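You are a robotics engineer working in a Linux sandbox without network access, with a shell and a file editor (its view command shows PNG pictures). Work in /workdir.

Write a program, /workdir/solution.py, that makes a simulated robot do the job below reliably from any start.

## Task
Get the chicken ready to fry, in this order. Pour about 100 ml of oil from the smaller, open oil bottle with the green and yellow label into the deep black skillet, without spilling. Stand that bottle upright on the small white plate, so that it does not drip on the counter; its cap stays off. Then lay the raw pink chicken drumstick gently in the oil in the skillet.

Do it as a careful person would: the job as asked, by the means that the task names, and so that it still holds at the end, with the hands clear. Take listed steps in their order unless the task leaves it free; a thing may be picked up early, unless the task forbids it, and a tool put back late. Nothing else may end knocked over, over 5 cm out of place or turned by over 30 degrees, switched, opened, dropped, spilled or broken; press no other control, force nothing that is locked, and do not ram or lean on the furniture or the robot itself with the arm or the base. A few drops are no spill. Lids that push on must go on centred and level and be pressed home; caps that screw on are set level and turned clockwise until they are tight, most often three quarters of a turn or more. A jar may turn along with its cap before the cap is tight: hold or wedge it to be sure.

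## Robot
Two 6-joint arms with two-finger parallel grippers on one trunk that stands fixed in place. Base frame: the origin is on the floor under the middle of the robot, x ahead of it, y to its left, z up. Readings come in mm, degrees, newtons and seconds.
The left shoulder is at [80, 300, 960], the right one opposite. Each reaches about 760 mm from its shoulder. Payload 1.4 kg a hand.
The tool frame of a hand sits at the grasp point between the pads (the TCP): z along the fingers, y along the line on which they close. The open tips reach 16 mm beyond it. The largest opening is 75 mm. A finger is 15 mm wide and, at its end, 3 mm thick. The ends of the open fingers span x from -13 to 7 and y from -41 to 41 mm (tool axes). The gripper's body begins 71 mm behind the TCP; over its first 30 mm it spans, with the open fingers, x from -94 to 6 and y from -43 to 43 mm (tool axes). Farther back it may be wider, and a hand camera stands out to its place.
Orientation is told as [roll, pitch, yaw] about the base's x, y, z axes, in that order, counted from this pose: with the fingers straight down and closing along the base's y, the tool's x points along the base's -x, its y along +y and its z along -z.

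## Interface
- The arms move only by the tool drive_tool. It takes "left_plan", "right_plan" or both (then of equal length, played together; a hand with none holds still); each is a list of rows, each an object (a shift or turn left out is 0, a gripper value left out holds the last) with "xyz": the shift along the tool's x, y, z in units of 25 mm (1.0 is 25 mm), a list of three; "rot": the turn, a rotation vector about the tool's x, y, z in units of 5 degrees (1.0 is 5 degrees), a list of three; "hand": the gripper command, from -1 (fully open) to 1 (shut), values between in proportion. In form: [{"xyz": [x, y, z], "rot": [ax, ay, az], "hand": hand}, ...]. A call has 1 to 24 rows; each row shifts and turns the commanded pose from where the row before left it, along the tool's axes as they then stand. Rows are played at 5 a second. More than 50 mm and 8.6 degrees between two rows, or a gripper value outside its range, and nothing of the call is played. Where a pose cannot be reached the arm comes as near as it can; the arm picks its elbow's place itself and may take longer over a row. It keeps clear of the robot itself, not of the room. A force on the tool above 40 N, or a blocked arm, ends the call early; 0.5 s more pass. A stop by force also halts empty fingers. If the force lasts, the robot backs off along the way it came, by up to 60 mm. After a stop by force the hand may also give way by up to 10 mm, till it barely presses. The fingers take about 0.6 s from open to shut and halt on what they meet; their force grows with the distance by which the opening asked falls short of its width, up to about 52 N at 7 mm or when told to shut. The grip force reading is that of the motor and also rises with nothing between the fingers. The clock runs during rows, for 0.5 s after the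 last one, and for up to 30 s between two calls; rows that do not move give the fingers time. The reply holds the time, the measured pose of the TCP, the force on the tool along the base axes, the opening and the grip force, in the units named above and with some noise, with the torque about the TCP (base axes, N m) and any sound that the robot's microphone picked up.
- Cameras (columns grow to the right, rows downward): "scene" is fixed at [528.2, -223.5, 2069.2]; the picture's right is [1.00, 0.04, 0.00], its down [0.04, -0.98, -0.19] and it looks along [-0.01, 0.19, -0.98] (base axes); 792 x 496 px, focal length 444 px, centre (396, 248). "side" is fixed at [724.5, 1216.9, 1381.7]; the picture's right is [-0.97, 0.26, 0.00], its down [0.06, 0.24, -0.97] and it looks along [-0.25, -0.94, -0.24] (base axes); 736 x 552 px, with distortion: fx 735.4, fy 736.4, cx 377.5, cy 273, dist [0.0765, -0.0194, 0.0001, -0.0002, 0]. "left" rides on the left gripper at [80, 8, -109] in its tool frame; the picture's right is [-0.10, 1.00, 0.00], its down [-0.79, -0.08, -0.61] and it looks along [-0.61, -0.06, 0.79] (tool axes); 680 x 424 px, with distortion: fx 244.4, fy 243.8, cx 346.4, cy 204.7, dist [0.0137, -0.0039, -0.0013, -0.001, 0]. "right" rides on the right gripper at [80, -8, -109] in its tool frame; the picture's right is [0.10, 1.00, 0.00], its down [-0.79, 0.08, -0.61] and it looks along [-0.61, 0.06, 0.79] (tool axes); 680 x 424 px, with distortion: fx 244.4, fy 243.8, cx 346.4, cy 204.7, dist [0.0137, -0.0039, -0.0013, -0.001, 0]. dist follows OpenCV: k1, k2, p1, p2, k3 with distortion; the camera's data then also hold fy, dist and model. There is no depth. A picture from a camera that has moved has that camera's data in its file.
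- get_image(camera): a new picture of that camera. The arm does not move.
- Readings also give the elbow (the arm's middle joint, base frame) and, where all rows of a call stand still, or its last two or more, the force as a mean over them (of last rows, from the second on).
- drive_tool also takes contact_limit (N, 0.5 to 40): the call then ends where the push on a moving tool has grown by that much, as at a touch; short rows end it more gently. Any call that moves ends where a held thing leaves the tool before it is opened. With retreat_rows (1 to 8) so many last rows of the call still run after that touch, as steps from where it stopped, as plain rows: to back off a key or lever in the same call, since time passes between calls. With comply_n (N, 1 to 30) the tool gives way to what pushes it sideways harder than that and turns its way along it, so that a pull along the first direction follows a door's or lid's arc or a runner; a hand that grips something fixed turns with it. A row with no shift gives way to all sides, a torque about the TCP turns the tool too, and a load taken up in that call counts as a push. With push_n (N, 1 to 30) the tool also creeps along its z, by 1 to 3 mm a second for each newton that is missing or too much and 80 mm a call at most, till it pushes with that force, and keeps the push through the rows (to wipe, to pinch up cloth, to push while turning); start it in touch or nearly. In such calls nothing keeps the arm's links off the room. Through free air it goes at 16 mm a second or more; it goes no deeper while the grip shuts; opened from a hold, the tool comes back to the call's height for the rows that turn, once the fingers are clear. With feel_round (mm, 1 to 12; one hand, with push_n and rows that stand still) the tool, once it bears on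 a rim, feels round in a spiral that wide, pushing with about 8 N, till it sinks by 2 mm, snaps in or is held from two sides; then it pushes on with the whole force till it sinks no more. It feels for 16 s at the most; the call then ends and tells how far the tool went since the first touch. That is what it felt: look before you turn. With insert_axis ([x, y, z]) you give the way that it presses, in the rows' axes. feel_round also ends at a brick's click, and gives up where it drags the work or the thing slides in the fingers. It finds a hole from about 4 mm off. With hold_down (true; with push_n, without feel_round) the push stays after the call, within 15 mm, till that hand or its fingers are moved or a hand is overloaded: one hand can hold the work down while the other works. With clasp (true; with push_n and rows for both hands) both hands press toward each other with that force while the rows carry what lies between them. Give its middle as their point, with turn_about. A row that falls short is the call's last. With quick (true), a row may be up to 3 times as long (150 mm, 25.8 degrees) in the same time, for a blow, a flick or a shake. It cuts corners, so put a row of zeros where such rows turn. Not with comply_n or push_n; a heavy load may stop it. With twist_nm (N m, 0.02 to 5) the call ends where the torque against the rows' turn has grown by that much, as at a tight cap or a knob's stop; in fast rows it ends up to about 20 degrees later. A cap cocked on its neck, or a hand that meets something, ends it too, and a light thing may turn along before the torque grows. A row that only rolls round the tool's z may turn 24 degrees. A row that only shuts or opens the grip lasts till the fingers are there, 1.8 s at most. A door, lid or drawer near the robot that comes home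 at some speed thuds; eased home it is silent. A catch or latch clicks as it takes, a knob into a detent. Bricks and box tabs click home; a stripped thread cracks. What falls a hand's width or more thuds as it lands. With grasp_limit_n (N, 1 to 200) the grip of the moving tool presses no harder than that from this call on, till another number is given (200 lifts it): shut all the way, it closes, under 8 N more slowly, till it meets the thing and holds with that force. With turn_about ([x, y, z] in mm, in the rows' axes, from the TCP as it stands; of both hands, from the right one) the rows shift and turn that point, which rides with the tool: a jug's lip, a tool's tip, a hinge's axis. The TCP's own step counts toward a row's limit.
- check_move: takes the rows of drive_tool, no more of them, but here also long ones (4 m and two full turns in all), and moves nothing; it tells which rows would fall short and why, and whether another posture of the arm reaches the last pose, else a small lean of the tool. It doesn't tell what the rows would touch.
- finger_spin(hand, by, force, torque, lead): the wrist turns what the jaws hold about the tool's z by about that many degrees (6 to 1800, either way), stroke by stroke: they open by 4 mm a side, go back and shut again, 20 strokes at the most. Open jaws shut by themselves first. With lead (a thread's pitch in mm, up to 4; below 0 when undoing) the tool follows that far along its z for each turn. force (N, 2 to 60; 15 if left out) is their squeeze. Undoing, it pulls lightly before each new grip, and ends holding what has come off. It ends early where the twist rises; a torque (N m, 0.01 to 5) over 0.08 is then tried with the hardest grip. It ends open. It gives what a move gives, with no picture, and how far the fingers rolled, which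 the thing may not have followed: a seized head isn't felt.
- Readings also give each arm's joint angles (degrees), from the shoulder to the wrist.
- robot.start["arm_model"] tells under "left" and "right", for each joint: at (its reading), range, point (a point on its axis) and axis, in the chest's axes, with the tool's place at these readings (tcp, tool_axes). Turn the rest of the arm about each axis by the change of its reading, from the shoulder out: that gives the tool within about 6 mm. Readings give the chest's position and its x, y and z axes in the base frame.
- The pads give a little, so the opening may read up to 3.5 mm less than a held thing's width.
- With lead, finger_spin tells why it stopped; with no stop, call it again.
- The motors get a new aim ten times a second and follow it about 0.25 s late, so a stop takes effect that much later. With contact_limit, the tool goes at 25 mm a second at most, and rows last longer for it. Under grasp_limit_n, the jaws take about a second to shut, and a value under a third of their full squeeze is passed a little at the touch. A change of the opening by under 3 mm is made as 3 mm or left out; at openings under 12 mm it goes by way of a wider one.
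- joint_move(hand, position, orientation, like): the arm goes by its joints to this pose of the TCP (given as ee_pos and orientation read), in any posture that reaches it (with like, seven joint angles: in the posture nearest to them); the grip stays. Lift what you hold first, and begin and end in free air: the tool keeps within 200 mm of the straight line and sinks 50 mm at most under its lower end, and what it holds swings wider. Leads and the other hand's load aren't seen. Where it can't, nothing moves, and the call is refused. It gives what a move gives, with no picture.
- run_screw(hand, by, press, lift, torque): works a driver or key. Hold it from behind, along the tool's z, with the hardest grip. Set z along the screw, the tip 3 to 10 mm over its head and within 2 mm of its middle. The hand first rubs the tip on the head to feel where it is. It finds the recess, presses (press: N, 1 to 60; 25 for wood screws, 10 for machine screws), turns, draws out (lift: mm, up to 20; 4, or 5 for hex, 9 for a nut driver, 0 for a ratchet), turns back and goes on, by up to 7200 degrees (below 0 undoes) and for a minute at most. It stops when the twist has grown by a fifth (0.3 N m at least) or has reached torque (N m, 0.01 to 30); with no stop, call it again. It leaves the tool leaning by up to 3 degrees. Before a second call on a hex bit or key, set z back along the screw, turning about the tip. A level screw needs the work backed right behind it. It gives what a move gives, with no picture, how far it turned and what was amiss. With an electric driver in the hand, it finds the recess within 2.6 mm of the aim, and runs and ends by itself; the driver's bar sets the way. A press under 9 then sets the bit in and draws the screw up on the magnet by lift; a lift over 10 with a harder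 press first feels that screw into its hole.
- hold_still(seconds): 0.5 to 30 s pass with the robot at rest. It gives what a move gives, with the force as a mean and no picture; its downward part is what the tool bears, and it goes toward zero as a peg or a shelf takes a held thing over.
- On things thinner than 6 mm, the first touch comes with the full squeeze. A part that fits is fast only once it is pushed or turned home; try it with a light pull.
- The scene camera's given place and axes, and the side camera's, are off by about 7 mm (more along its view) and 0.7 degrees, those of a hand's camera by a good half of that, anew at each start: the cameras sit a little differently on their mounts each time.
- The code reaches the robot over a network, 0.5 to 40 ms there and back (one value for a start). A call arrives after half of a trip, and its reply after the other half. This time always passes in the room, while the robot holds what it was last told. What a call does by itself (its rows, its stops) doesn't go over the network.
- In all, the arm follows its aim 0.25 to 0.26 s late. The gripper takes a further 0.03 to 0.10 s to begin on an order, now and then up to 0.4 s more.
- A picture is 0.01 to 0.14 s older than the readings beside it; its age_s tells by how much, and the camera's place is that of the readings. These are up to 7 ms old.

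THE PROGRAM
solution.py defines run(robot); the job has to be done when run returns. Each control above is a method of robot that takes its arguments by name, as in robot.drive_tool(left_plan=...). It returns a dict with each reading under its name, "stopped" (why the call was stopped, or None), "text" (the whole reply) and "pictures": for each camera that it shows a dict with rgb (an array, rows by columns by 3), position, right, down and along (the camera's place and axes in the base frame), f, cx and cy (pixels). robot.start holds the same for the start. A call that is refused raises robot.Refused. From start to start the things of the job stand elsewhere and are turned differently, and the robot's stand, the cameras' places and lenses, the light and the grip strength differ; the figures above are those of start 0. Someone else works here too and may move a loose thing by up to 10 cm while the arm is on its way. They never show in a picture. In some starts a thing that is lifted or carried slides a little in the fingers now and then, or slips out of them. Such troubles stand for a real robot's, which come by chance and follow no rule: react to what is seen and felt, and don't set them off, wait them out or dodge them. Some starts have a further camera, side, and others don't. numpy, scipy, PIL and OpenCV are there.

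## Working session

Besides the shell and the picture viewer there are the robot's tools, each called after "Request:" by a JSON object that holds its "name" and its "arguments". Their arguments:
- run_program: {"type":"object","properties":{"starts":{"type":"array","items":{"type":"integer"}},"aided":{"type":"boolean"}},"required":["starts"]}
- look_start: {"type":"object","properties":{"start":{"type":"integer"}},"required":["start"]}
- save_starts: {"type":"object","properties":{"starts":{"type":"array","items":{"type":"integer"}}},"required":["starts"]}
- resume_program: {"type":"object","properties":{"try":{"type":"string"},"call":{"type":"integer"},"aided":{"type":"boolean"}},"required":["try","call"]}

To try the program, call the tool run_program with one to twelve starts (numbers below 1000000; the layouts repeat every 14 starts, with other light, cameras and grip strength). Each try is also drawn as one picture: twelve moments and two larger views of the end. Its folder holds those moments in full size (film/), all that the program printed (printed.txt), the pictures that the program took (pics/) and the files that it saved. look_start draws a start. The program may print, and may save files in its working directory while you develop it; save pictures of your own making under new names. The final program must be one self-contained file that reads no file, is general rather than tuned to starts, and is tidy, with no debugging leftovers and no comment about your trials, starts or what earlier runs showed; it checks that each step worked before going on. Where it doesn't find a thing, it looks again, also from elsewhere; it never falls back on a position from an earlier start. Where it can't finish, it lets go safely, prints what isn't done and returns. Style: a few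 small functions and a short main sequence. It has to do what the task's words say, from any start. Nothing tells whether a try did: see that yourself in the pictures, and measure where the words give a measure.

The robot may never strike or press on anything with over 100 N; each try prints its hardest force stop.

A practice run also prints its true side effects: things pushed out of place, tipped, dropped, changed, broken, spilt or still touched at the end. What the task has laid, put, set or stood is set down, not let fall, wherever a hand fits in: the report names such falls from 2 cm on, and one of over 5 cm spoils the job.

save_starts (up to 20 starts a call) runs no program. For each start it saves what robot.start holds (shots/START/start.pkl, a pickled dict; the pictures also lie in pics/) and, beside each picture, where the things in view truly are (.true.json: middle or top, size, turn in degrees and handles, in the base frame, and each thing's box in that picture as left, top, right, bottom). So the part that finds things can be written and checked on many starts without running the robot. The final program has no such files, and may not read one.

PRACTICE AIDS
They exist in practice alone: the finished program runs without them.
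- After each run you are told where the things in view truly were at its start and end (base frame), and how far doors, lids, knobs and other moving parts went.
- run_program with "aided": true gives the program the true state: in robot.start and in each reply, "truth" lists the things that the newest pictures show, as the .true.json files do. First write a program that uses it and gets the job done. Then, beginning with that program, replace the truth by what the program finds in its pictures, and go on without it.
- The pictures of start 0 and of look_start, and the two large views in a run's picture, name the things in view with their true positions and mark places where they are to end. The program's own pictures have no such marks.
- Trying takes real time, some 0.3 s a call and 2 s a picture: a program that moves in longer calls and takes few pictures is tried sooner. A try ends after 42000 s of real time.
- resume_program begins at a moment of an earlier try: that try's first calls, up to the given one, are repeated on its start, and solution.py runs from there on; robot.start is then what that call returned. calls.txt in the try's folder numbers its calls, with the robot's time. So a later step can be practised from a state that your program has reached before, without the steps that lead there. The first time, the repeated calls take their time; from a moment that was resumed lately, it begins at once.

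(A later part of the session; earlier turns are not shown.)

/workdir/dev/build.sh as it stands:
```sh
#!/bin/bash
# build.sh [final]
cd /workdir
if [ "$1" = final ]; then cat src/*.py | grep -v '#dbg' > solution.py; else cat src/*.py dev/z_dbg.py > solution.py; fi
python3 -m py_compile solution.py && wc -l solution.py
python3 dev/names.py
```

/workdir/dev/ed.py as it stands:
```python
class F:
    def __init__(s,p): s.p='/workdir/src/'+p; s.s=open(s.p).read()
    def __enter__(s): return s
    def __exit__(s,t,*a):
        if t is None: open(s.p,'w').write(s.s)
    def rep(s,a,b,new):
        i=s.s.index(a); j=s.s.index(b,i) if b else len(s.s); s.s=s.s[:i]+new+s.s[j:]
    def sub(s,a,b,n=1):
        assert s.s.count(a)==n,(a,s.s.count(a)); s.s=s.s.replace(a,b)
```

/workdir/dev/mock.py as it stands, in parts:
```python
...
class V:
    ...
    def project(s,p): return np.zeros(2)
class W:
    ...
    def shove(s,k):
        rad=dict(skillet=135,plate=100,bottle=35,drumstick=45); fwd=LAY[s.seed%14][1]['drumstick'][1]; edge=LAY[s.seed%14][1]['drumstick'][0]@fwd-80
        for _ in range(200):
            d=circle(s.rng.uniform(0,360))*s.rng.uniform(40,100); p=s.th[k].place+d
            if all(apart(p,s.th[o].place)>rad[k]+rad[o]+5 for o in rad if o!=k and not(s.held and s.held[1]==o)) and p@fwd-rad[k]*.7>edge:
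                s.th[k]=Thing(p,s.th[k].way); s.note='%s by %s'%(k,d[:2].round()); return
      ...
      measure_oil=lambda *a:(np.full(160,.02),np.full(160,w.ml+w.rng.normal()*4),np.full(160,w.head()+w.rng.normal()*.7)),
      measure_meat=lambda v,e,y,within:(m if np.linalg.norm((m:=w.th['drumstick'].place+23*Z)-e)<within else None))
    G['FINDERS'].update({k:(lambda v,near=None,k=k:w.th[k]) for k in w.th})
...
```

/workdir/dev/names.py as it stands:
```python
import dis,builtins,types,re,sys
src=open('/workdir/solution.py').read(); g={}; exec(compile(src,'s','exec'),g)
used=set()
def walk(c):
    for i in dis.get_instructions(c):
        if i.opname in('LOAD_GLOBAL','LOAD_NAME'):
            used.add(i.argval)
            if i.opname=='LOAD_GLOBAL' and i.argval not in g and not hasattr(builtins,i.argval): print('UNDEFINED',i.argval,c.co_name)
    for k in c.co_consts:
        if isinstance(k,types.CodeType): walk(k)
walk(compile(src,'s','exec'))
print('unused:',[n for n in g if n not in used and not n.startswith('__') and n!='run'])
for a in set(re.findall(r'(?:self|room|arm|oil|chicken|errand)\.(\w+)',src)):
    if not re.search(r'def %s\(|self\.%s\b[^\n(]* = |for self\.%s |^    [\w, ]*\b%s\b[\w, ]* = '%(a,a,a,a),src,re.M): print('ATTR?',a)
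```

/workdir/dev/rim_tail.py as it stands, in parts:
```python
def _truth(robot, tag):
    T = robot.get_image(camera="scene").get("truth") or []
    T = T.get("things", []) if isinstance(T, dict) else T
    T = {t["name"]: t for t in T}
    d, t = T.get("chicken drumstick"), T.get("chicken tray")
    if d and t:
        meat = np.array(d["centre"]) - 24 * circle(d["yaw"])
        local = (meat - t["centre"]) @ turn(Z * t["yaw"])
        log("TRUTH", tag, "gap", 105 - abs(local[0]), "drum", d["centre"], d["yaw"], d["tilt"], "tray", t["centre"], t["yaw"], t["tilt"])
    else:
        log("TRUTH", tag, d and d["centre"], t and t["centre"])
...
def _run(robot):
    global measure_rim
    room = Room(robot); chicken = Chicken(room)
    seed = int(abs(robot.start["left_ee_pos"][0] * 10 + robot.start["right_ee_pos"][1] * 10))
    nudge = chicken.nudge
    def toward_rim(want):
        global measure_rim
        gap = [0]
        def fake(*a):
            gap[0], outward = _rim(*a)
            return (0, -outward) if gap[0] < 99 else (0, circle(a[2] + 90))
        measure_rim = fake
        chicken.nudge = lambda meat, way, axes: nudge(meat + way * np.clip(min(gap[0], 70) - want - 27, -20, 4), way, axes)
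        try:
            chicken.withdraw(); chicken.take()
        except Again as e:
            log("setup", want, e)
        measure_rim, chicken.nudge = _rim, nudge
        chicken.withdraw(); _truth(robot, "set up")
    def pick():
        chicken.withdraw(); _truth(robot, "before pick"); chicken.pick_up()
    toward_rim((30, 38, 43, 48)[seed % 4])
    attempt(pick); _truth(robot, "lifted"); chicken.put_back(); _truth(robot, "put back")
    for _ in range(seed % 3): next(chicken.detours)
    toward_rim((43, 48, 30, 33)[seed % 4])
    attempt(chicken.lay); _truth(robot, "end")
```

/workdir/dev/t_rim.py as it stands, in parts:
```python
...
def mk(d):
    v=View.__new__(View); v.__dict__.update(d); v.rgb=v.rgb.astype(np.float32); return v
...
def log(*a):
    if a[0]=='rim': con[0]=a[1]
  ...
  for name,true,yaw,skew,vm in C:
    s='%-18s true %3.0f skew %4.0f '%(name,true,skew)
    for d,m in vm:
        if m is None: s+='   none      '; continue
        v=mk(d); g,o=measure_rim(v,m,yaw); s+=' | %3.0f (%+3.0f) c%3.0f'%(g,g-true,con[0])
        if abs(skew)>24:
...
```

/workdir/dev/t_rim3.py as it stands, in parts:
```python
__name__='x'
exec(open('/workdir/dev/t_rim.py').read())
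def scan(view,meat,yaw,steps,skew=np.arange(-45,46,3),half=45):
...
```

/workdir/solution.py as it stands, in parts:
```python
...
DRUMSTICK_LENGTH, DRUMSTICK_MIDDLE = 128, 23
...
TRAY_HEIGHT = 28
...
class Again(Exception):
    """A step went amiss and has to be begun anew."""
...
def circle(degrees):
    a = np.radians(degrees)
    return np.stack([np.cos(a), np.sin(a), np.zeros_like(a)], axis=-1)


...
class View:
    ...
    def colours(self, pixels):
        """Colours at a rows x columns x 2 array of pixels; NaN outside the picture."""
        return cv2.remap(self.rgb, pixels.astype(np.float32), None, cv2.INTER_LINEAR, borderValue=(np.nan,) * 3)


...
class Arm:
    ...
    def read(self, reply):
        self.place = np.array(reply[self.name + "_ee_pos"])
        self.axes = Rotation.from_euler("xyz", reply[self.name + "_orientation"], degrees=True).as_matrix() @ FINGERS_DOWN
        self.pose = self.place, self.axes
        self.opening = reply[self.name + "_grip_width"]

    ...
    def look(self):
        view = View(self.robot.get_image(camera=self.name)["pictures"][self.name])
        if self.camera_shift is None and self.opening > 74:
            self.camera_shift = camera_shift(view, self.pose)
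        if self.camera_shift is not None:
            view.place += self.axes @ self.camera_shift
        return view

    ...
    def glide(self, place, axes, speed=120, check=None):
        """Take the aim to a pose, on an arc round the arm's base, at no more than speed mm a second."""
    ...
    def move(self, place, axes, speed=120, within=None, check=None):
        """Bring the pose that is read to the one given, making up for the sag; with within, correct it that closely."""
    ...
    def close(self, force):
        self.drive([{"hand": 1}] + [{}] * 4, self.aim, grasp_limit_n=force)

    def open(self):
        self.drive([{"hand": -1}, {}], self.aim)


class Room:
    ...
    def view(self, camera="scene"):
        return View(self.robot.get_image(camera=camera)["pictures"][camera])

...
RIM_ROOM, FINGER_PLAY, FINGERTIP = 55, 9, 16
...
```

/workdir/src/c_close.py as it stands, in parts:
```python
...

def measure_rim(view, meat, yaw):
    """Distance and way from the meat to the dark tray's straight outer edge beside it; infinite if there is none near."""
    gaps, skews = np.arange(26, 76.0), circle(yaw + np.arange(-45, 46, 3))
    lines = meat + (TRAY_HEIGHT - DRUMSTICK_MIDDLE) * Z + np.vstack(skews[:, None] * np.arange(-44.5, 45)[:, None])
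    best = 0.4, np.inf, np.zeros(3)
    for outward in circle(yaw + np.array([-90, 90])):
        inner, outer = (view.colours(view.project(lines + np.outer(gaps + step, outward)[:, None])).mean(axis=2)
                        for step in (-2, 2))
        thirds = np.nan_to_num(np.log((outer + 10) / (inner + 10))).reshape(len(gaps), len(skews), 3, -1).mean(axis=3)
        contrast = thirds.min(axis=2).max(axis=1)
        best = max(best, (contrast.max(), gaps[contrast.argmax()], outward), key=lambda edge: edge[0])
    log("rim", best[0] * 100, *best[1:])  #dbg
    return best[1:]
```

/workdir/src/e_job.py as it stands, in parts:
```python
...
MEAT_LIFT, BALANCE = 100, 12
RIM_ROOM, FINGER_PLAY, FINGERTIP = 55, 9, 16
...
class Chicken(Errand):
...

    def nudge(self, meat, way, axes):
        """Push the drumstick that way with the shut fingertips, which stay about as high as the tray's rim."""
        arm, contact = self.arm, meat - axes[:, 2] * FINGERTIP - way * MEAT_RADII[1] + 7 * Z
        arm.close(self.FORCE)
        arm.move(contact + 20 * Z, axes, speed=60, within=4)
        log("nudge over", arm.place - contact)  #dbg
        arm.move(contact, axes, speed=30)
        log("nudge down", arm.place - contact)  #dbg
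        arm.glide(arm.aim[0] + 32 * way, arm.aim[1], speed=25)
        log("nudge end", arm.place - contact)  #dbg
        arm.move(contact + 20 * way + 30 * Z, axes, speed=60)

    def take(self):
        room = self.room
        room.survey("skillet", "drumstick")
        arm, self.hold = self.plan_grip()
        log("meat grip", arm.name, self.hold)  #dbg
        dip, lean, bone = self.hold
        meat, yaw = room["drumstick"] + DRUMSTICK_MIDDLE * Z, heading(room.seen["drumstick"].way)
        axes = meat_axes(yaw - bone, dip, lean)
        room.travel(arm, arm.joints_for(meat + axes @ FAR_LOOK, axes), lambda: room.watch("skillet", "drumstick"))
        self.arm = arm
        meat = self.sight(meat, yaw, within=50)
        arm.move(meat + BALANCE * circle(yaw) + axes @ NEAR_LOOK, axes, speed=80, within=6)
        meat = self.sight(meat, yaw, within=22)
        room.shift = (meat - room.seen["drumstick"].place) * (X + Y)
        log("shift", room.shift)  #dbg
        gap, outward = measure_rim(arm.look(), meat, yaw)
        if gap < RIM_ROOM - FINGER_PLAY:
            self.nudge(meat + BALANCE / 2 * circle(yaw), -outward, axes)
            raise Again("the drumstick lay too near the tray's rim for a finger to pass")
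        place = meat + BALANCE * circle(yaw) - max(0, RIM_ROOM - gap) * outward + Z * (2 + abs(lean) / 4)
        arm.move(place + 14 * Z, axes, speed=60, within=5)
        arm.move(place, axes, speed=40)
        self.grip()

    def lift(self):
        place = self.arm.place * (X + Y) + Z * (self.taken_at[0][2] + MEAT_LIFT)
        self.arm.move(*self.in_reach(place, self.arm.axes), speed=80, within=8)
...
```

```bash
cd /workdir; cat > /tmp/e.py <<'E'
exec(open('/workdir/dev/ed.py').read())
with F('c_close.py') as f:
    f.rep('def measure_rim',None,'''def measure_rim(view, place, yaw):
    """Distance and way to the dark tray's straight outer edge beside a place on the drumstick; infinite if none is near."""
    gaps, skews = np.arange(26, 76.0), circle(yaw + np.arange(-45, 46, 3))
    lines = place + (TRAY_HEIGHT - DRUMSTICK_MIDDLE) * Z + np.vstack(skews[:, None] * np.arange(-32.5, 33)[:, None])
    best = 0.5, np.inf, np.zeros(3)
    for outward in circle(yaw + np.array([-90, 90])):
        inner, outer = (view.colours(view.project(lines + np.outer(gaps + step, outward)[:, None])).mean(axis=2)
                        for step in (-4, 4))
        thirds = np.nan_to_num(np.log((outer + 10) / (inner + 10))).reshape(len(gaps), len(skews), 3, -1).mean(axis=3)
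        contrast = thirds.min(axis=2).max(axis=1)
        best = max(best, (contrast.max(), gaps[contrast.argmax()], outward), key=lambda edge: edge[0])
    log("rim", best[0] * 100, *best[1:])  #dbg
    return best[1:]


''')
with F('e_job.py') as f:
    f.rep('        gap, outward = measure_rim(','        arm.move(place + 14 * Z','''        place = meat + BALANCE * circle(yaw)
        gap, outward = measure_rim(arm.look(), place, yaw)
        if gap < RIM_ROOM - FINGER_PLAY:
            self.nudge((meat + place) / 2, -outward, axes)
            raise Again("the drumstick lay too near the tray's rim for a finger to pass")
        place = place - max(0, RIM_ROOM - gap) * outward + Z * (2 + abs(lean) / 4)
''')
    f.sub('def nudge(self, meat, way, axes):','def nudge(self, place, way, axes):')
    f.sub('arm, contact = self.arm, meat - axes','arm, contact = self.arm, place - axes')
E
python3 /tmp/e.py; dev/build.sh final; diff dev/solution_029_030.py solution.py
sed -i 's/^      measure_meat=lambda v,e,y,within/      measure_rim=lambda *a:(60.,-Y),\n      measure_meat=lambda v,e,y,within/' dev/mock.py
python3 - <<'E'
import subprocess
s=open('/workdir/dev/t_rim.py').read().replace("v=mk(d); g,o=measure_rim(v,m,yaw);","v=mk(d); g,o=measure_rim(v,m+12*circle(yaw),yaw);").replace("    s='%-18s true","    true+=12*np.tan(np.radians(skew)); s='%-18s true")
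open('/workdir/dev/t_rim.py','w').write(s)
E
python3 dev/t_rim.py | sort -k4,4n | head -14
(timeout 520 python3 dev/mock.py 0 77 > /tmp/k1.txt 2>&1 & timeout 520 python3 dev/mock.py 77 154 > /tmp/k2.txt 2>&1; wait); cut -c1-260 /tmp/k1.txt /tmp/k2.txt
```

```text
1122 solution.py
unused: []
23a24
> TRAY_HEIGHT = 28
43c44
<     return v / np.linalg.norm(v, axis=-1, keepdims=True)
---
>     return v / np.maximum(np.linalg.norm(v, axis=-1, keepdims=True), 1e-12)
379a381,395
> 
> def measure_rim(view, place, yaw):
>     """Distance and way to the dark tray's straight outer edge beside a place on the drumstick; infinite if none is near."""
>     gaps, skews = np.arange(26, 76.0), circle(yaw + np.arange(-45, 46, 3))
>     lines = place + (TRAY_HEIGHT - DRUMSTICK_MIDDLE) * Z + np.vstack(skews[:, None] * np.arange(-32.5, 33)[:, None])
>     best = 0.5, np.inf, np.zeros(3)
>     for outward in circle(yaw + np.array([-90, 90])):
>         inner, outer = (view.colours(view.project(lines + np.outer(gaps + step, outward)[:, None])).mean(axis=2)
>                         for step in (-4, 4))
>         thirds = np.nan_to_num(np.log((outer + 10) / (inner + 10))).reshape(len(gaps), len(skews), 3, -1).mean(axis=3)
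>         contrast = thirds.min(axis=2).max(axis=1)
>         best = max(best, (contrast.max(), gaps[contrast.argmax()], outward), key=lambda edge: edge[0])
>     return best[1:]
> 
> 
955a972
> RIM_ROOM, FINGER_PLAY, FINGERTIP = 55, 9, 16
1018a1036,1044
>     def nudge(self, place, way, axes):
>         """Push the drumstick that way with the shut fingertips, which stay about as high as the tray's rim."""
>         arm, contact = self.arm, place - axes[:, 2] * FINGERTIP - way * MEAT_RADII[1] + 7 * Z
>         arm.close(self.FORCE)
>         arm.move(contact + 20 * Z, axes, speed=60, within=4)
>         arm.move(contact, axes, speed=30)
>         arm.glide(arm.aim[0] + 32 * way, arm.aim[1], speed=25)
>         arm.move(contact + 20 * way + 30 * Z, axes, speed=60)
> 
1032c1058,1063
<         place = meat + BALANCE * circle(yaw) + Z * (2 + abs(lean) / 4)
---
>         place = meat + BALANCE * circle(yaw)
>         gap, outward = measure_rim(arm.look(), place, yaw)
>         if gap < RIM_ROOM - FINGER_PLAY:
>             self.nudge((meat + place) / 2, -outward, axes)
>             raise Again("the drumstick lay too near the tray's rim for a finger to pass")
>         place = place - max(0, RIM_ROOM - gap) * outward + Z * (2 + abs(lean) / 4)
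1061c1092,1096
<         set_down(self.arm, place, axes)
---
>         try:
>             set_down(self.arm, place, axes)
>         except Again:
>             self.put_back()
>             raise
31_start311 p9     true  32 skew   -2  |  33 ( +1) c154 |  32 ( +0) c163
032_start12 p15    true  49 skew   27  |  53 ( +4) c101 |  51 ( +2) c 86
032_start11 p15    true  51 skew   24  |  57 ( +6) c 88 |  56 ( +5) c103
/032_start9 p13    true  53 skew   34  |  58 ( +5) c 99 |  58 ( +5) c 82
032_start12 p41    true  54 skew   24  |  55 ( +1) c 96 |  50 ( -4) c167
032_start13 p15    true  54 skew   29  |  62 ( +8) c 74 |  62 ( +8) c 64
/032_start0 p13    true  55 skew   11  |  55 ( -0) c153 |  51 ( -4) c192
032_start11 p41    true  55 skew   18  |  53 ( -2) c193 |  54 ( -1) c204
032_start13 p24    true  55 skew   28  |  52 ( -3) c114 |  49 ( -6) c114
032_start13 p33    true  55 skew   28  |  60 ( +5) c 87 |  57 ( +2) c 75
/032_start0 p29    true  56 skew   23  |  52 ( -4) c119 |  54 ( -2) c158
/032_start2 p13    true  56 skew   24  |  64 ( +8) c 85 |  54 ( -2) c102
/032_start9 p21    true  56 skew   30  |  56 ( -0) c 98 |  56 ( -0) c 93
/032_start9 p29    true  56 skew   35  |  47 ( -9) c141 |  49 ( -7) c159
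<string>:856: RuntimeWarning: invalid value encountered in arccos
4 L4 move bottle - bottle by [67. 37.] ml 0 ['Not done: pour the oil, stand the bottle on the plate, lay the drumstick in the oil (the right arm has no room for the approach).']
13 L13 move bottle - bottle by [ 73. -25.] ml 0 ['Not done: pour the oil, stand the bottle on the plate, lay the drumstick in the oil (the right arm has no room for the approach).']
41 L13 move skillet bottle skillet by [ 42. -81.] ml 95 ['Not done: lay the drumstick in the oil (no arm can bring the drumstick to the skillet).']
67 L11 move plate bottle plate by [69. 43.] ml 100 ['Not done: stand the bottle on the plate, lay the drumstick in the oil (the left arm has no room for the approach).']
{'move bottle -': '12/14', 'move drumstick -': '14/14', 'move skillet bottle': '13/14', 'move skillet drumstick': '14/14', 'move plate bottle': '13/14', 'slip bottle': '7/7', 'slip drumstick': '0/0', 'stop': '0/0', 'refuse': '0/0', 'slide early': '0/0', 'slide
<string>:856: RuntimeWarning: invalid value encountered in arccos
{'move bottle -': '0/0', 'move drumstick -': '0/0', 'move skillet bottle': '0/0', 'move skillet drumstick': '0/0', 'move plate bottle': '0/0', 'slip bottle': '7/7', 'slip drumstick': '14/14', 'stop': '14/14', 'refuse': '14/14', 'slide early': '14/14', 'slide l
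```

```bash
cd /workdir; cat src/*.py | sed -n 856p | cut -c1-60; python3 - <<'E'
s=open('/workdir/dev/rim_tail.py').read()
s=s.replace("nudge(meat + way * np.clip(min(gap[0], 70) - want - 27, -20, 4), way, axes)","shove(meat + room.seen['drumstick'].way * want - 8 * Z, way, axes, min(gap[0], 70) - 22)")
s=s.replace("    def toward_rim(want):","""    def shove(place, way, axes, far):
        arm, contact = chicken.arm, place - axes[:, 2] * FINGERTIP - way * 32 + 7 * Z
        arm.close(12); arm.move(contact + 30 * Z, axes, speed=60, within=4); arm.move(contact, axes, speed=30, within=3)
        arm.glide(arm.aim[0] + (far + 6) * way, arm.aim[1], speed=25); arm.move(contact + 10 * way + 40 * Z, axes, speed=60)
    def toward_rim(want):""")
s=s.replace("(30, 38, 43, 48)[seed % 4]","(10, 14, 18, 22)[seed % 4]").replace("(43, 48, 30, 33)[seed % 4]","(20, 24, 12, 16)[seed % 4]")
s=s.replace('''local[0]), "drum"''','''local[0]), "skew", d["yaw"] - t["yaw"] + 90, "drum"''')
open('/workdir/dev/rim_tail.py','w').write(s)
E
dev/build.sh; cat dev/rim_tail.py >> solution.py; python3 -m py_compile solution.py
```

```text
            log("held", seen and ((seen[0] + GRIP_HEIGHT * s
1183 solution.py
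unused: []
```

Request:
{"name": "run_program", "arguments": {"starts": [1,2,5,11,12,13], "aided": true}}

```text
start 1: the program ran to its end; ended at 235 s after 166 calls; force stops 0; side effects: none; picture: runs/033_start1/film.png
truly, at the start (base frame, mm): oil bottle middle [525.0, -205.0, 1031.0], turned -9.0 degrees; deep skillet middle [641.0, -11.0, 962.0], turned 0.0 degrees; side plate middle [482.0, -403.0, 925.0], turned -167.0 degrees; chicken drumstick middle [482.0, 287.0, 938.0], turned 0.0 degrees; chicken tray middle [500.0, 330.0, 929.0], turned 90.0 degrees; biscuit middle [398.0, 535.0, 931.0]; biscuit middle [517.0, 531.0, 931.0]; right pan cupboard drawer middle [537.0, 320.0, 783.0], slid to 0.0 (shut 0.0, open 360.0); lid middle [500.0, -700.0, 991.0], turned 0.0 degrees; biscuit middle [398.0, 630.0, 931.0]; sour cream tub middle [500.0, -700.0, 954.0], turned 0.0 degrees; right baking cupboard drawer middle [537.0, -458.0, 783.0], slid to 0.0 (shut 0.0, open 360.0); biscuit middle [514.0, 628.0, 931.0]; baking sheet middle [462.0, 678.0, 926.0], turned -1.0 degrees
truly, at the end (base frame, mm): oil bottle middle [525.0, -205.0, 1031.0], turned -9.0 degrees; deep skillet middle [641.0, -11.0, 962.0], turned 0.0 degrees; side plate middle [482.0, -403.0, 925.0], turned -167.0 degrees; chicken drumstick middle [514.0, 14.0, 939.0], turned -30.0 degrees; chicken tray middle [501.0, 315.0, 929.0], turned 91.0 degrees; biscuit middle [398.0, 535.0, 931.0]; biscuit middle [517.0, 531.0, 931.0]; biscuit middle [398.0, 630.0, 931.0]; biscuit middle [514.0, 628.0, 931.0]; right pan cupboard drawer middle [537.0, 320.0, 783.0], slid to 0.0 (shut 0.0, open 360.0); baking sheet middle [462.0, 678.0, 926.0], turned -1.0 degrees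; biscuit middle [396.0, 726.0, 931.0]; lid middle [500.0, -700.0, 991.0], turned 0.0 degrees
truly, parts that move: right pan cupboard drawer slides from 0 (shut) to 360 (open) mm: 0 at the start, 0 to 0 on the way, 0 at the end; right baking cupboard drawer slides from 0 (shut) to 360 (open) mm: 0 at the start, 0 to 0 on the way, 0 at the end; left baking cupboard drawer slides from 0 (shut) to 360 (open) mm: 0 at the start, 0 to 0 on the way, 0 at the end
pick: the drumstick lay too near the tray's rim for a finger to pass
pick: stopped in row 11 (left hand): the held thing left the tool; the commanded pose is now the measured one
pick: stopped in row 9 (left hand): the held thing left the tool; the commanded pose is now the measured one

start 2: the program ran to its end; ended at 200 s after 132 calls; force stops 0; side effects: none; picture: runs/033_start2/film.png
truly, at the start (base frame, mm): oil bottle middle [565.0, -179.0, 1031.0], turned 0.0 degrees; deep skillet middle [570.0, 61.0, 962.0], turned -176.0 degrees; side plate middle [535.0, -362.0, 925.0], turned -153.0 degrees; chicken drumstick middle [532.0, 287.0, 938.0], turned 0.0 degrees; chicken tray middle [550.0, 330.0, 929.0], turned 90.0 degrees; biscuit middle [448.0, 535.0, 931.0]; right pan cupboard drawer middle [587.0, 320.0, 783.0], slid to 0.0 (shut 0.0, open 360.0); right baking cupboard drawer middle [587.0, -458.0, 783.0], slid to 0.0 (shut 0.0, open 360.0); biscuit middle [567.0, 531.0, 931.0]; biscuit middle [448.0, 630.0, 931.0]; left baking cupboard drawer middle [587.0, -83.0, 783.0], slid to 0.0 (shut 0.0, open 360.0); biscuit middle [564.0, 628.0, 931.0]; baking sheet middle [512.0, 678.0, 926.0], turned -1.0 degrees
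truly, at the end (base frame, mm): oil bottle middle [565.0, -179.0, 1031.0], turned 0.0 degrees; deep skillet middle [570.0, 61.0, 962.0], turned -176.0 degrees; side plate middle [535.0, -362.0, 925.0], turned -153.0 degrees; chicken drumstick middle [623.0, 32.0, 939.0], turned -25.0 degrees; biscuit middle [448.0, 535.0, 931.0]; chicken tray middle [549.0, 322.0, 929.0], turned 91.0 degrees; biscuit middle [448.0, 630.0, 931.0]; biscuit middle [567.0, 531.0, 931.0]
truly, parts that move: right pan cupboard drawer slides from 0 (shut) to 360 (open) mm: 0 at the start, 0 to 0 on the way, 0 at the end; right baking cupboard drawer slides from 0 (shut) to 360 (open) mm: 0 at the start, 0 to 0 on the way, 0 at the end; left baking cupboard drawer slides from 0 (shut) to 360 (open) mm: 0 at the start, 0 to 0 on the way, 0 at the end
pick: the drumstick lay too near the tray's rim for a finger to pass

start 5: the program ran to its end; ended at 374 s after 260 calls; force stops 0; side effects: chicken tray tipped; chicken tray was pushed out of place; picture: runs/033_start5/film.png
truly, at the start (base frame, mm): oil bottle middle [565.0, -79.0, 1031.0], turned 0.0 degrees; deep skillet middle [691.0, 89.0, 962.0], turned 0.0 degrees; side plate middle [536.0, -260.0, 925.0], turned 112.0 degrees; chicken drumstick middle [532.0, 387.0, 938.0], turned 0.0 degrees; chicken tray middle [550.0, 430.0, 929.0], turned 90.0 degrees; right baking cupboard drawer middle [587.0, -358.0, 783.0], slid to 0.0 (shut 0.0, open 360.0); right pan cupboard drawer middle [587.0, 420.0, 783.0], slid to 0.0 (shut 0.0, open 360.0); biscuit middle [448.0, 635.0, 931.0]; sour cream tub middle [550.0, -600.0, 954.0], turned 0.0 degrees; lid middle [550.0, -600.0, 991.0], turned 0.0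 degrees; left baking cupboard drawer middle [587.0, 17.0, 783.0], slid to 0.0 (shut 0.0, open 360.0); biscuit middle [567.0, 631.0, 931.0]
truly, at the end (base frame, mm): oil bottle middle [565.0, -79.0, 1031.0], turned 0.0 degrees; deep skillet middle [691.0, 89.0, 962.0], turned 0.0 degrees; side plate middle [536.0, -260.0, 925.0], turned 112.0 degrees; chicken drumstick middle [580.0, 278.0, 952.0], turned 14.0 degrees; chicken tray middle [589.0, 192.0, 1030.0], turned 11.0 degrees; right pan cupboard drawer middle [587.0, 420.0, 783.0], slid to 0.0 (shut 0.0, open 360.0); left baking cupboard drawer middle [587.0, 17.0, 783.0], slid to 0.0 (shut 0.0, open 360.0); biscuit middle [567.0, 631.0, 931.0]; biscuit middle [448.0, 635.0, 931.0]; lid middle [550.0, -600.0, 991.0], turned 0.0 degrees; sour cream tub middle [550.0, -600.0, 954.0], turned 0.0 degrees; lid middle [950.0, 450.0, 923.0], turned 0.0 degrees; right baking cupboard drawer middle [587.0, -358.0, 783.0], slid to 0.0 (shut 0.0, open 360.0); biscuit middle [564.0, 728.0, 931.0]; steel mixing bowl middle [1000.0, 200.0, 977.0], turned 0.0 degrees
truly, parts that move: right baking cupboard drawer slides from 0 (shut) to 360 (open) mm: 0 at the start, 0 to 0 on the way, 0 at the end; right pan cupboard drawer slides from 0 (shut) to 360 (open) mm: 0 at the start, 0 to 0 on the way, 0 at the end; left baking cupboard drawer slides from 0 (shut) to 360 (open) mm: 0 at the start, 0 to 0 on the way, 0 at the end
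pick: the drumstick lay too near the tray's rim for a finger to pass
lay: the drumstick lay too near the tray's rim for a finger to pass
lay: stopped in row 16 (left hand): the held thing left the tool; the commanded pose is now the measured one
lay: the drumstick lay too near the tray's rim for a finger to pass
lay: the drumstick lay too near the tray's rim for a finger to pass
lay: the drumstick lay too near the tray's rim for a finger to pass
lay: the drumstick lay too near the tray's rim for a finger to pass
lay: the hand camera does not show the drumstick where it lay
<run_path>.Unfinished: lay failed 7 times

start 11: the program ran to its end; ended at 225 s after 158 calls; force stops 0; side effects: none; picture: runs/033_start11/film.png
truly, at the start (base frame, mm): oil bottle middle [561.0, 309.0, 1031.0], turned 45.0 degrees; deep skillet middle [531.0, 516.0, 962.0], turned 45.0 degrees; side plate middle [705.0, 144.0, 925.0], turned -116.0 degrees; chicken drumstick middle [209.0, 614.0, 938.0], turned 45.0 degrees; chicken tray middle [191.0, 658.0, 929.0], turned 135.0 degrees; right pan cupboard drawer middle [224.0, 677.0, 783.0], slid to 0.0 (shut 0.0, open 360.0); left baking cupboard drawer middle [509.0, 392.0, 783.0], slid to 0.0 (shut 0.0, open 360.0); biscuit middle [-26.0, 730.0, 931.0]; biscuit middle [61.0, 811.0, 931.0]
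truly, at the end (base frame, mm): oil bottle middle [561.0, 309.0, 1031.0], turned 45.0 degrees; deep skillet middle [531.0, 516.0, 962.0], turned 45.0 degrees; side plate middle [705.0, 144.0, 925.0], turned -116.0 degrees; chicken drumstick middle [415.0, 471.0, 939.0], turned -11.0 degrees; chicken tray middle [192.0, 667.0, 929.0], turned 135.0 degrees; left baking cupboard drawer middle [509.0, 392.0, 783.0], slid to 0.0 (shut 0.0, open 360.0)
truly, parts that move: right pan cupboard drawer slides from 0 (shut) to 360 (open) mm: 0 at the start, 0 to 0 on the way, 0 at the end; left baking cupboard drawer slides from 0 (shut) to 360 (open) mm: 0 at the start, 0 to 0 on the way, 0 at the end
pick: the drumstick lay too near the tray's rim for a finger to pass
lay: the drumstick lay too near the tray's rim for a finger to pass

start 12: the program ran to its end; ended at 459 s after 326 calls; force stops 0; side effects: none; picture: runs/033_start12/film.png
truly, at the start (base frame, mm): oil bottle middle [309.0, -561.0, 1031.0], turned -45.0 degrees; deep skillet middle [516.0, -531.0, 962.0], turned -45.0 degrees; side plate middle [128.0, -650.0, 925.0], turned 103.0 degrees; chicken drumstick middle [614.0, -209.0, 938.0], turned -45.0 degrees; left baking cupboard drawer middle [392.0, -509.0, 783.0], slid to 0.0 (shut 0.0, open 360.0); wooden spoon middle [382.0, -877.0, 923.0], turned 138.0 degrees; potato masher middle [297.0, -948.0, 945.0], turned 131.0 degrees
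truly, at the end (base frame, mm): oil bottle middle [309.0, -561.0, 1031.0], turned -45.0 degrees; deep skillet middle [516.0, -531.0, 962.0], turned -45.0 degrees; side plate middle [128.0, -650.0, 925.0], turned 103.0 degrees; chicken drumstick middle [474.0, -478.0, 939.0], turned -122.0 degrees; left baking cupboard drawer middle [392.0, -509.0, 783.0], slid to 0.0 (shut 0.0, open 360.0); chicken tray middle [639.0, -210.0, 929.0], turned 43.0 degrees
truly, parts that move: left baking cupboard drawer slides from 0 (shut) to 360 (open) mm: 0 at the start, 0 to 0 on the way, 0 at the end; right pan cupboard drawer slides from 0 (shut) to 360 (open) mm: 0 at the start, 0 to 0 on the way, 0 at the end; left pan cupboard drawer slides from 0 (shut) to 360 (open) mm: 0 at the start, 0 to 0 on the way, 0 at the end
pick: the drumstick lay too near the tray's rim for a finger to pass
pick: the drumstick lay too near the tray's rim for a finger to pass
pick: the drumstick lay too near the tray's rim for a finger to pass
pick: the drumstick lay too near the tray's rim for a finger to pass
pick: the drumstick lay too near the tray's rim for a finger to pass
lay: the drumstick lay too near the tray's rim for a finger to pass
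lay: the drumstick lay too near the tray's rim for a finger to pass
lay: the drumstick lay too near the tray's rim for a finger to pass
lay: stopped in row 9 (right hand): the held thing left the tool; the commanded pose is now the measured one

start 13: the program ran to its end; ended at 238 s after 164 calls; force stops 0; side effects: none; picture: runs/033_start13/film.png
truly, at the start (base frame, mm): oil bottle middle [704.0, -155.0, 1031.0], turned 8.0 degrees; deep skillet middle [741.0, 39.0, 962.0], turned 0.0 degrees; side plate middle [580.0, -352.0, 925.0], turned 140.0 degrees; chicken drumstick middle [582.0, 337.0, 938.0], turned 0.0 degrees; chicken tray middle [600.0, 380.0, 929.0], turned 90.0 degrees; biscuit middle [498.0, 585.0, 931.0]; right pan cupboard drawer middle [637.0, 370.0, 783.0], slid to 0.0 (shut 0.0, open 360.0); right baking cupboard drawer middle [637.0, -408.0, 783.0], slid to 0.0 (shut 0.0, open 360.0); biscuit middle [617.0, 581.0, 931.0]; biscuit middle [498.0, 680.0, 931.0]; left baking cupboard drawer middle [637.0, -33.0, 783.0], slid to 0.0 (shut 0.0, open 360.0)
truly, at the end (base frame, mm): oil bottle middle [704.0, -155.0, 1031.0], turned 8.0 degrees; deep skillet middle [741.0, 39.0, 962.0], turned 0.0 degrees; side plate middle [580.0, -352.0, 925.0], turned 140.0 degrees; chicken drumstick middle [620.0, 41.0, 939.0], turned -26.0 degrees; chicken tray middle [599.0, 372.0, 929.0], turned 91.0 degrees; biscuit middle [498.0, 585.0, 931.0]
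truly, parts that move: right pan cupboard drawer slides from 0 (shut) to 360 (open) mm: 0 at the start, 0 to 0 on the way, 0 at the end; right baking cupboard drawer slides from 0 (shut) to 360 (open) mm: 0 at the start, 0 to 0 on the way, 0 at the end; left baking cupboard drawer slides from 0 (shut) to 360 (open) mm: 0 at the start, 0 to 0 on the way, 0 at the end
pick: the drumstick lay too near the tray's rim for a finger to pass
lay: the drumstick lay too near the tray's rim for a finger to pass
```

```bash
cd /workdir; for s in 5 12 1 2 11 13; do echo == $s; grep -E "TRUTH (set|lif|bef)| rim [0-9]|nudge (down|end)|meat grip|holding|left the tool.*measured one$" runs/033_start$s/log.txt | grep -v REPLY | sed -E 's/^ *[0-9.]+ //; s/\.0\b//g' | awk '!/holding/ || !seen[$3]++' | cut -c1-105 | sed -E 's/^p[0-9]+ nudge (down|end)/\1/; s/^p[0-9]+ meat grip (left|right)/grip/' | awk '/^(down|end)|rim|holding/{printf " | %s",$0;next}{printf "\n%s",$0}'; echo; done
```

```text
== 5

grip (55 0 0) | p6 rim 210.6 60 [0 -1 0]
p7 TRUTH set up gap 29.6 skew 1 drum (533 351 938) 1 0 tray (549 426 929) 90 0
p8 TRUTH before pick gap 29.6 skew 1 drum (533 351 938) 1 0 tray (549 426 929) 90 0
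grip (55 12 0) | p14 rim 164.5 32 [0 -1 0] | down [-0.5 -0.9 7.8] | end [1.6 26.8 6.9]
p15 TRUTH before pick gap 52.2 skew -15 drum (537 367 938) -15 0 tray (549 426 929) 90 0
grip (55 -12 0) | p21 rim 213.2 52 [-0.2 -1 0] | p21 holding 48 [520 364.6 931.1]
p22 TRUTH lifted gap 49 skew -12 drum (535 365 1038) -12 0 tray (549 426 929) 90 0
grip (55 0 0) | p29 rim 212.1 48 [-0.2 -1 0]
p30 TRUTH set up gap 29.4 skew -5 drum (539 339 938) -3 0 tray (547 417 929) 92 0
grip (55 12 0) | p37 rim 173.5 30 [-0 -1 0] | down [-0.4 0 4.7] | end [2.7 27 5.3]
grip (50 -12 0) | p44 rim 178 57 [-0.3 -1 0] | p44 holding 51 [535.9 340.5 928.4] | p46 holding 44.4 [551.1 90.2 1030.9] | p46 holding 38.1 [562.3 77.7 993.3]
p46 PRINT lay: stopped in row 16 (left hand): the held thing left the tool; the commanded pose is now the | p46 holding 0 [543.4 326.8 1012.5]
grip (55 0 0) | p54 rim 185.1 29 [-0.2 1 0] | down [0.3 1.4 4.1] | end [4.1 -22.9 5.9]
grip (55 12 0) | p62 rim 62.4 29 [-0.3 1 0] | down [-0.8 0.3 2.8] | end [6 -22.5 8]
grip (55 -12 0) | p70 rim 175.3 31 [-0.3 1 0] | down [1 1.4 4.8] | end [3.8 -23.3 5.2]
grip (50 -12 0) | p78 rim 174.5 30 [-0.2 1 0] | down [2.8 1.3 9.7] | end [4.7 -21.2 7.6]
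grip (60 -24 0)
== 12

grip (60 24 0) | p7 rim 190.8 58 [-0.7 -0.7 0]
p8 TRUTH set up gap 32.1 skew 6 drum (589 -229 938) -38 0 tray (653 -193 929) 46 0
p9 TRUTH before pick gap 32.1 skew 6 drum (589 -229 938) -38 0 tray (653 -193 929) 46 0
grip (60 12 0) | p16 rim 148.9 33 [-0.6 -0.8 0] | down [0.7 -0 4.2] | end [17.3 21 14.5]
p17 TRUTH before pick gap 43.6 skew -1 drum (594 -222 938) -45 0 tray (653 -193 929) 46 0
grip (55 12 0) | p24 rim 203.9 37 [-0.7 -0.7 0] | down [-1.2 -1 1.1] | end [19.9 19.4 10.8]
p25 TRUTH before pick gap 45.8 skew -3 drum (595 -221 938) -47 0 tray (653 -193 929) 46 0
grip (55 12 0) | p32 rim 196.7 41 [-0.7 -0.7 0] | down [-1.1 -1.1 0.3] | end [20.4 18.6 12.9]
p33 TRUTH before pick gap 51.5 skew -8 drum (598 -218 938) -52 0 tray (654 -193 929) 46 0
grip (50 12 0) | p40 rim 198.3 45 [-0.8 -0.7 0] | down [-0.9 0.2 1.7] | end [23.8 17.5 13.6]
p41 TRUTH before pick gap 52.2 skew -8 drum (599 -218 938) -52 0 tray (654 -193 929) 46 0
grip (50 12 0) | p48 rim 199.4 45 [-0.8 -0.7 0] | down [-0.9 -0.2 1.3] | end [23.6 16.3 13]
p49 TRUTH before pick gap 52.2 skew -8 drum (599 -218 938) -52 0 tray (654 -193 929) 46 0
grip (50 12 0) | p56 rim 198 46 [-0.8 -0.6 0] | p56 holding 46.5 [595.2 -191.4 952.2]
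p57 TRUTH lifted gap 26.1 skew -11 drum (569 -222 1040) -56 3 tray (657 -192 929) 45 0 | p57 holding 45.4 [555.6 -198.6 1057]
grip (70 24 0) | p65 rim 176.3 62 [-0.8 -0.6 0]
p66 TRUTH set up gap 30.5 skew -10 drum (578 -234 938) -54 0 tray (653 -197 929) 46 0
grip (50 12 0) | p74 rim 172.2 26 [-0.8 -0.6 0] | down [-1 -0.7 1] | end [24.3 16.8 12.1]
grip (50 12 0) | p82 rim 175.4 26 [-0.8 -0.6 0] | down [-0.3 0.1 0.7] | end [24.4 16.1 12.3]
grip (50 12 0) | p90 rim 187.2 28 [-0.8 -0.6 0] | down [0.4 -0.8 3.7] | end [22.5 18.1 8.5]
grip (75 24 0) | p98 rim 191.3 55 [-0.9 -0.4 0] | p98 holding 43.1 [591.5 -203.3 956.5]
p98 PRINT lay: stopped in row 9 (right hand): the held thing left the tool; the commanded pose is now the | p98 holding 0 [562.8 -208 1038.2]
grip (90 -24 180) | p106 rim 151.7 66 [-1 -0.3 0] | p106 holding 47.6 [590.2 -190.6 957.5]
== 1

grip (55 0 0) | p6 rim 213.3 63 [0 -1 0]
p7 TRUTH set up gap 34.7 skew -4 drum (480 257 938) -4 0 tray (500 329 929) 90 0
p8 TRUTH before pick gap 34.7 skew -4 drum (480 257 938) -4 0 tray (500 329 929) 90 0
grip (55 12 0) | p14 rim 204.9 33 [-0 -1 0] | down [2.1 -1.5 8.4] | end [2.6 27.5 3.8]
p15 TRUTH before pick gap 63.8 skew -24 drum (484 279 938) -24 0 tray (500 330 929) 90 0
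grip (55 -12 0) | p21 rim 192 59 [-0.4 -0.9 0] | p21 holding 43.8 [482.7 292.5 947]
p21 PRINT pick: stopped in row 11 (left hand): the held thing left the tool; the commanded pose is now th
p22 TRUTH before pick gap 76.9 skew -27 drum (481 290 938) -27 0 tray (501 329 929) 90 0
grip (55 0 0) | p28 rim 191 73 [-0.4 -0.9 0] | p28 holding 44.9 [482.7 303.7 945.5]
p28 PRINT pick: stopped in row 9 (left hand): the held thing left the tool; the commanded pose is now the
p29 TRUTH before pick gap 78.6 skew -25 drum (473 292 938) -26 0 tray (503 328 929) 89 0
grip (55 12 0) | p35 rim 196.4 75 [-0.4 -0.9 0] | p35 holding 44.7 [468.8 304.7 950.8]
p36 TRUTH lifted gap 80 skew -26 drum (475 297 1036) -27 0 tray (505 332 929) 89 0
grip (55 -12 0) | p43 rim 197 71 [-0.4 -0.9 0]
p44 TRUTH set up gap 57.4 skew -14 drum (464 264 938) -13 0 tray (498 318 929) 91 0
grip (55 0 0) | p51 rim 198.5 57 [-0.2 -1 0] | p53 holding 43.4 [504.9 19.6 1049.4]
== 2

grip (45 0 0) | p6 rim 157.1 57 [0 -1 0]
p7 TRUTH set up gap 34.2 skew 14 drum (538 264 938) 14 0 tray (550 329 929) 90 0
p8 TRUTH before pick gap 34.2 skew 14 drum (538 264 938) 14 0 tray (550 329 929) 90 0
grip (45 12 0) | p14 rim 90.2 42 [0.3 -1 0] | down [1.6 -0.8 2.9] | end [-8.7 28.1 -6.7]
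p15 TRUTH before pick gap 63.4 skew -13 drum (536 283 938) -13 0 tray (550 330 929) 90 0
grip (45 -12 0) | p21 rim 135.3 53 [-0.2 -1 0] | p21 holding 47.3 [518.8 287.6 933.8]
p22 TRUTH lifted gap 61.4 skew -13 drum (534 281 1033) -13 4 tray (550 330 929) 90 0 | p22 holding 45.9 [517.5 288 1031.5]
grip (45 -12 0) | p29 rim 133.9 57 [-0.2 -1 0]
p30 TRUTH set up gap 28.7 skew -4 drum (534 250 938) -4 0 tray (549 328 929) 90 0
grip (45 -24 0) | p37 rim 50 inf [0 0 0] | p37 holding 45.6 [514.4 251.1 935.6]
== 11

grip (65 0 0) | p7 rim 217.5 62 [0.8 -0.7 0]
p8 TRUTH set up gap 33 skew 7 drum (235 595 938) 53 0 tray (194 652 929) 136 0
p9 TRUTH before pick gap 33 skew 7 drum (235 595 938) 53 0 tray (194 652 929) 136 0
grip (65 12 0) | p16 rim 159.6 36 [0.8 -0.5 0] | down [2.2 1.4 5.2] | end [-24.1 17.5 2.4]
p17 TRUTH before pick gap 62.7 skew -15 drum (219 609 938) 31 0 tray (194 653 929) 136 0
grip (50 -12 0) | p24 rim 204.5 54 [0.6 -0.8 0] | p24 holding 45.2 [194.4 615.4 949.1]
p25 TRUTH lifted gap 65.2 skew -16 drum (220 610 1038) 30 1 tray (196 652 929) 136 0
grip (50 -12 0) | p33 rim 202.8 54 [0.6 -0.8 0]
p34 TRUTH set up gap 36.3 skew -15 drum (231 593 938) 30 0 tray (193 661 929) 135 0
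grip (60 0 0) | p42 rim 207.2 34 [0.6 -0.8 0] | down [1.6 0.7 3.9] | end [-16.1 24.7 2.1]
grip (65 12 0) | p50 rim 208 63 [0.2 -1 0] | p50 holding 44.8 [202.7 627.8 947.6]
== 13

grip (45 -12 0) | p7 rim 225.5 54 [0 -1 0]
p8 TRUTH set up gap 34.9 skew 13 drum (586 311 938) 14 0 tray (600 376 929) 91 0
p9 TRUTH before pick gap 34.9 skew 13 drum (586 311 938) 14 0 tray (600 376 929) 91 0
grip (45 12 0) | p16 rim 99.8 37 [0.2 -1 0] | down [1.8 -1 1.7] | end [-6 26 -10.6]
p17 TRUTH before pick gap 59.3 skew -8 drum (585 329 938) -8 0 tray (599 378 929) 90 0
grip (45 -12 0) | p24 rim 198.4 56 [-0.1 -1 0] | p24 holding 45.9 [567 328.7 943]
p25 TRUTH lifted gap 56.1 skew -5 drum (585 325 1033) -5 1 tray (599 376 929) 90 0
grip (45 12 0) | p32 rim 182.9 51 [-0.1 -1 0]
p33 TRUTH set up gap 32.7 skew 6 drum (588 302 938) 7 0 tray (599 372 929) 91 0
grip (45 -12 0) | p41 rim 157.1 32 [0.1 -1 0] | down [0.3 1 6.5] | end [0.9 24.8 4.9]
grip (45 0 0) | p49 rim 187.1 55 [-0.3 -1 0] | p49 holding 47.7 [572.7 318 933.5]
```

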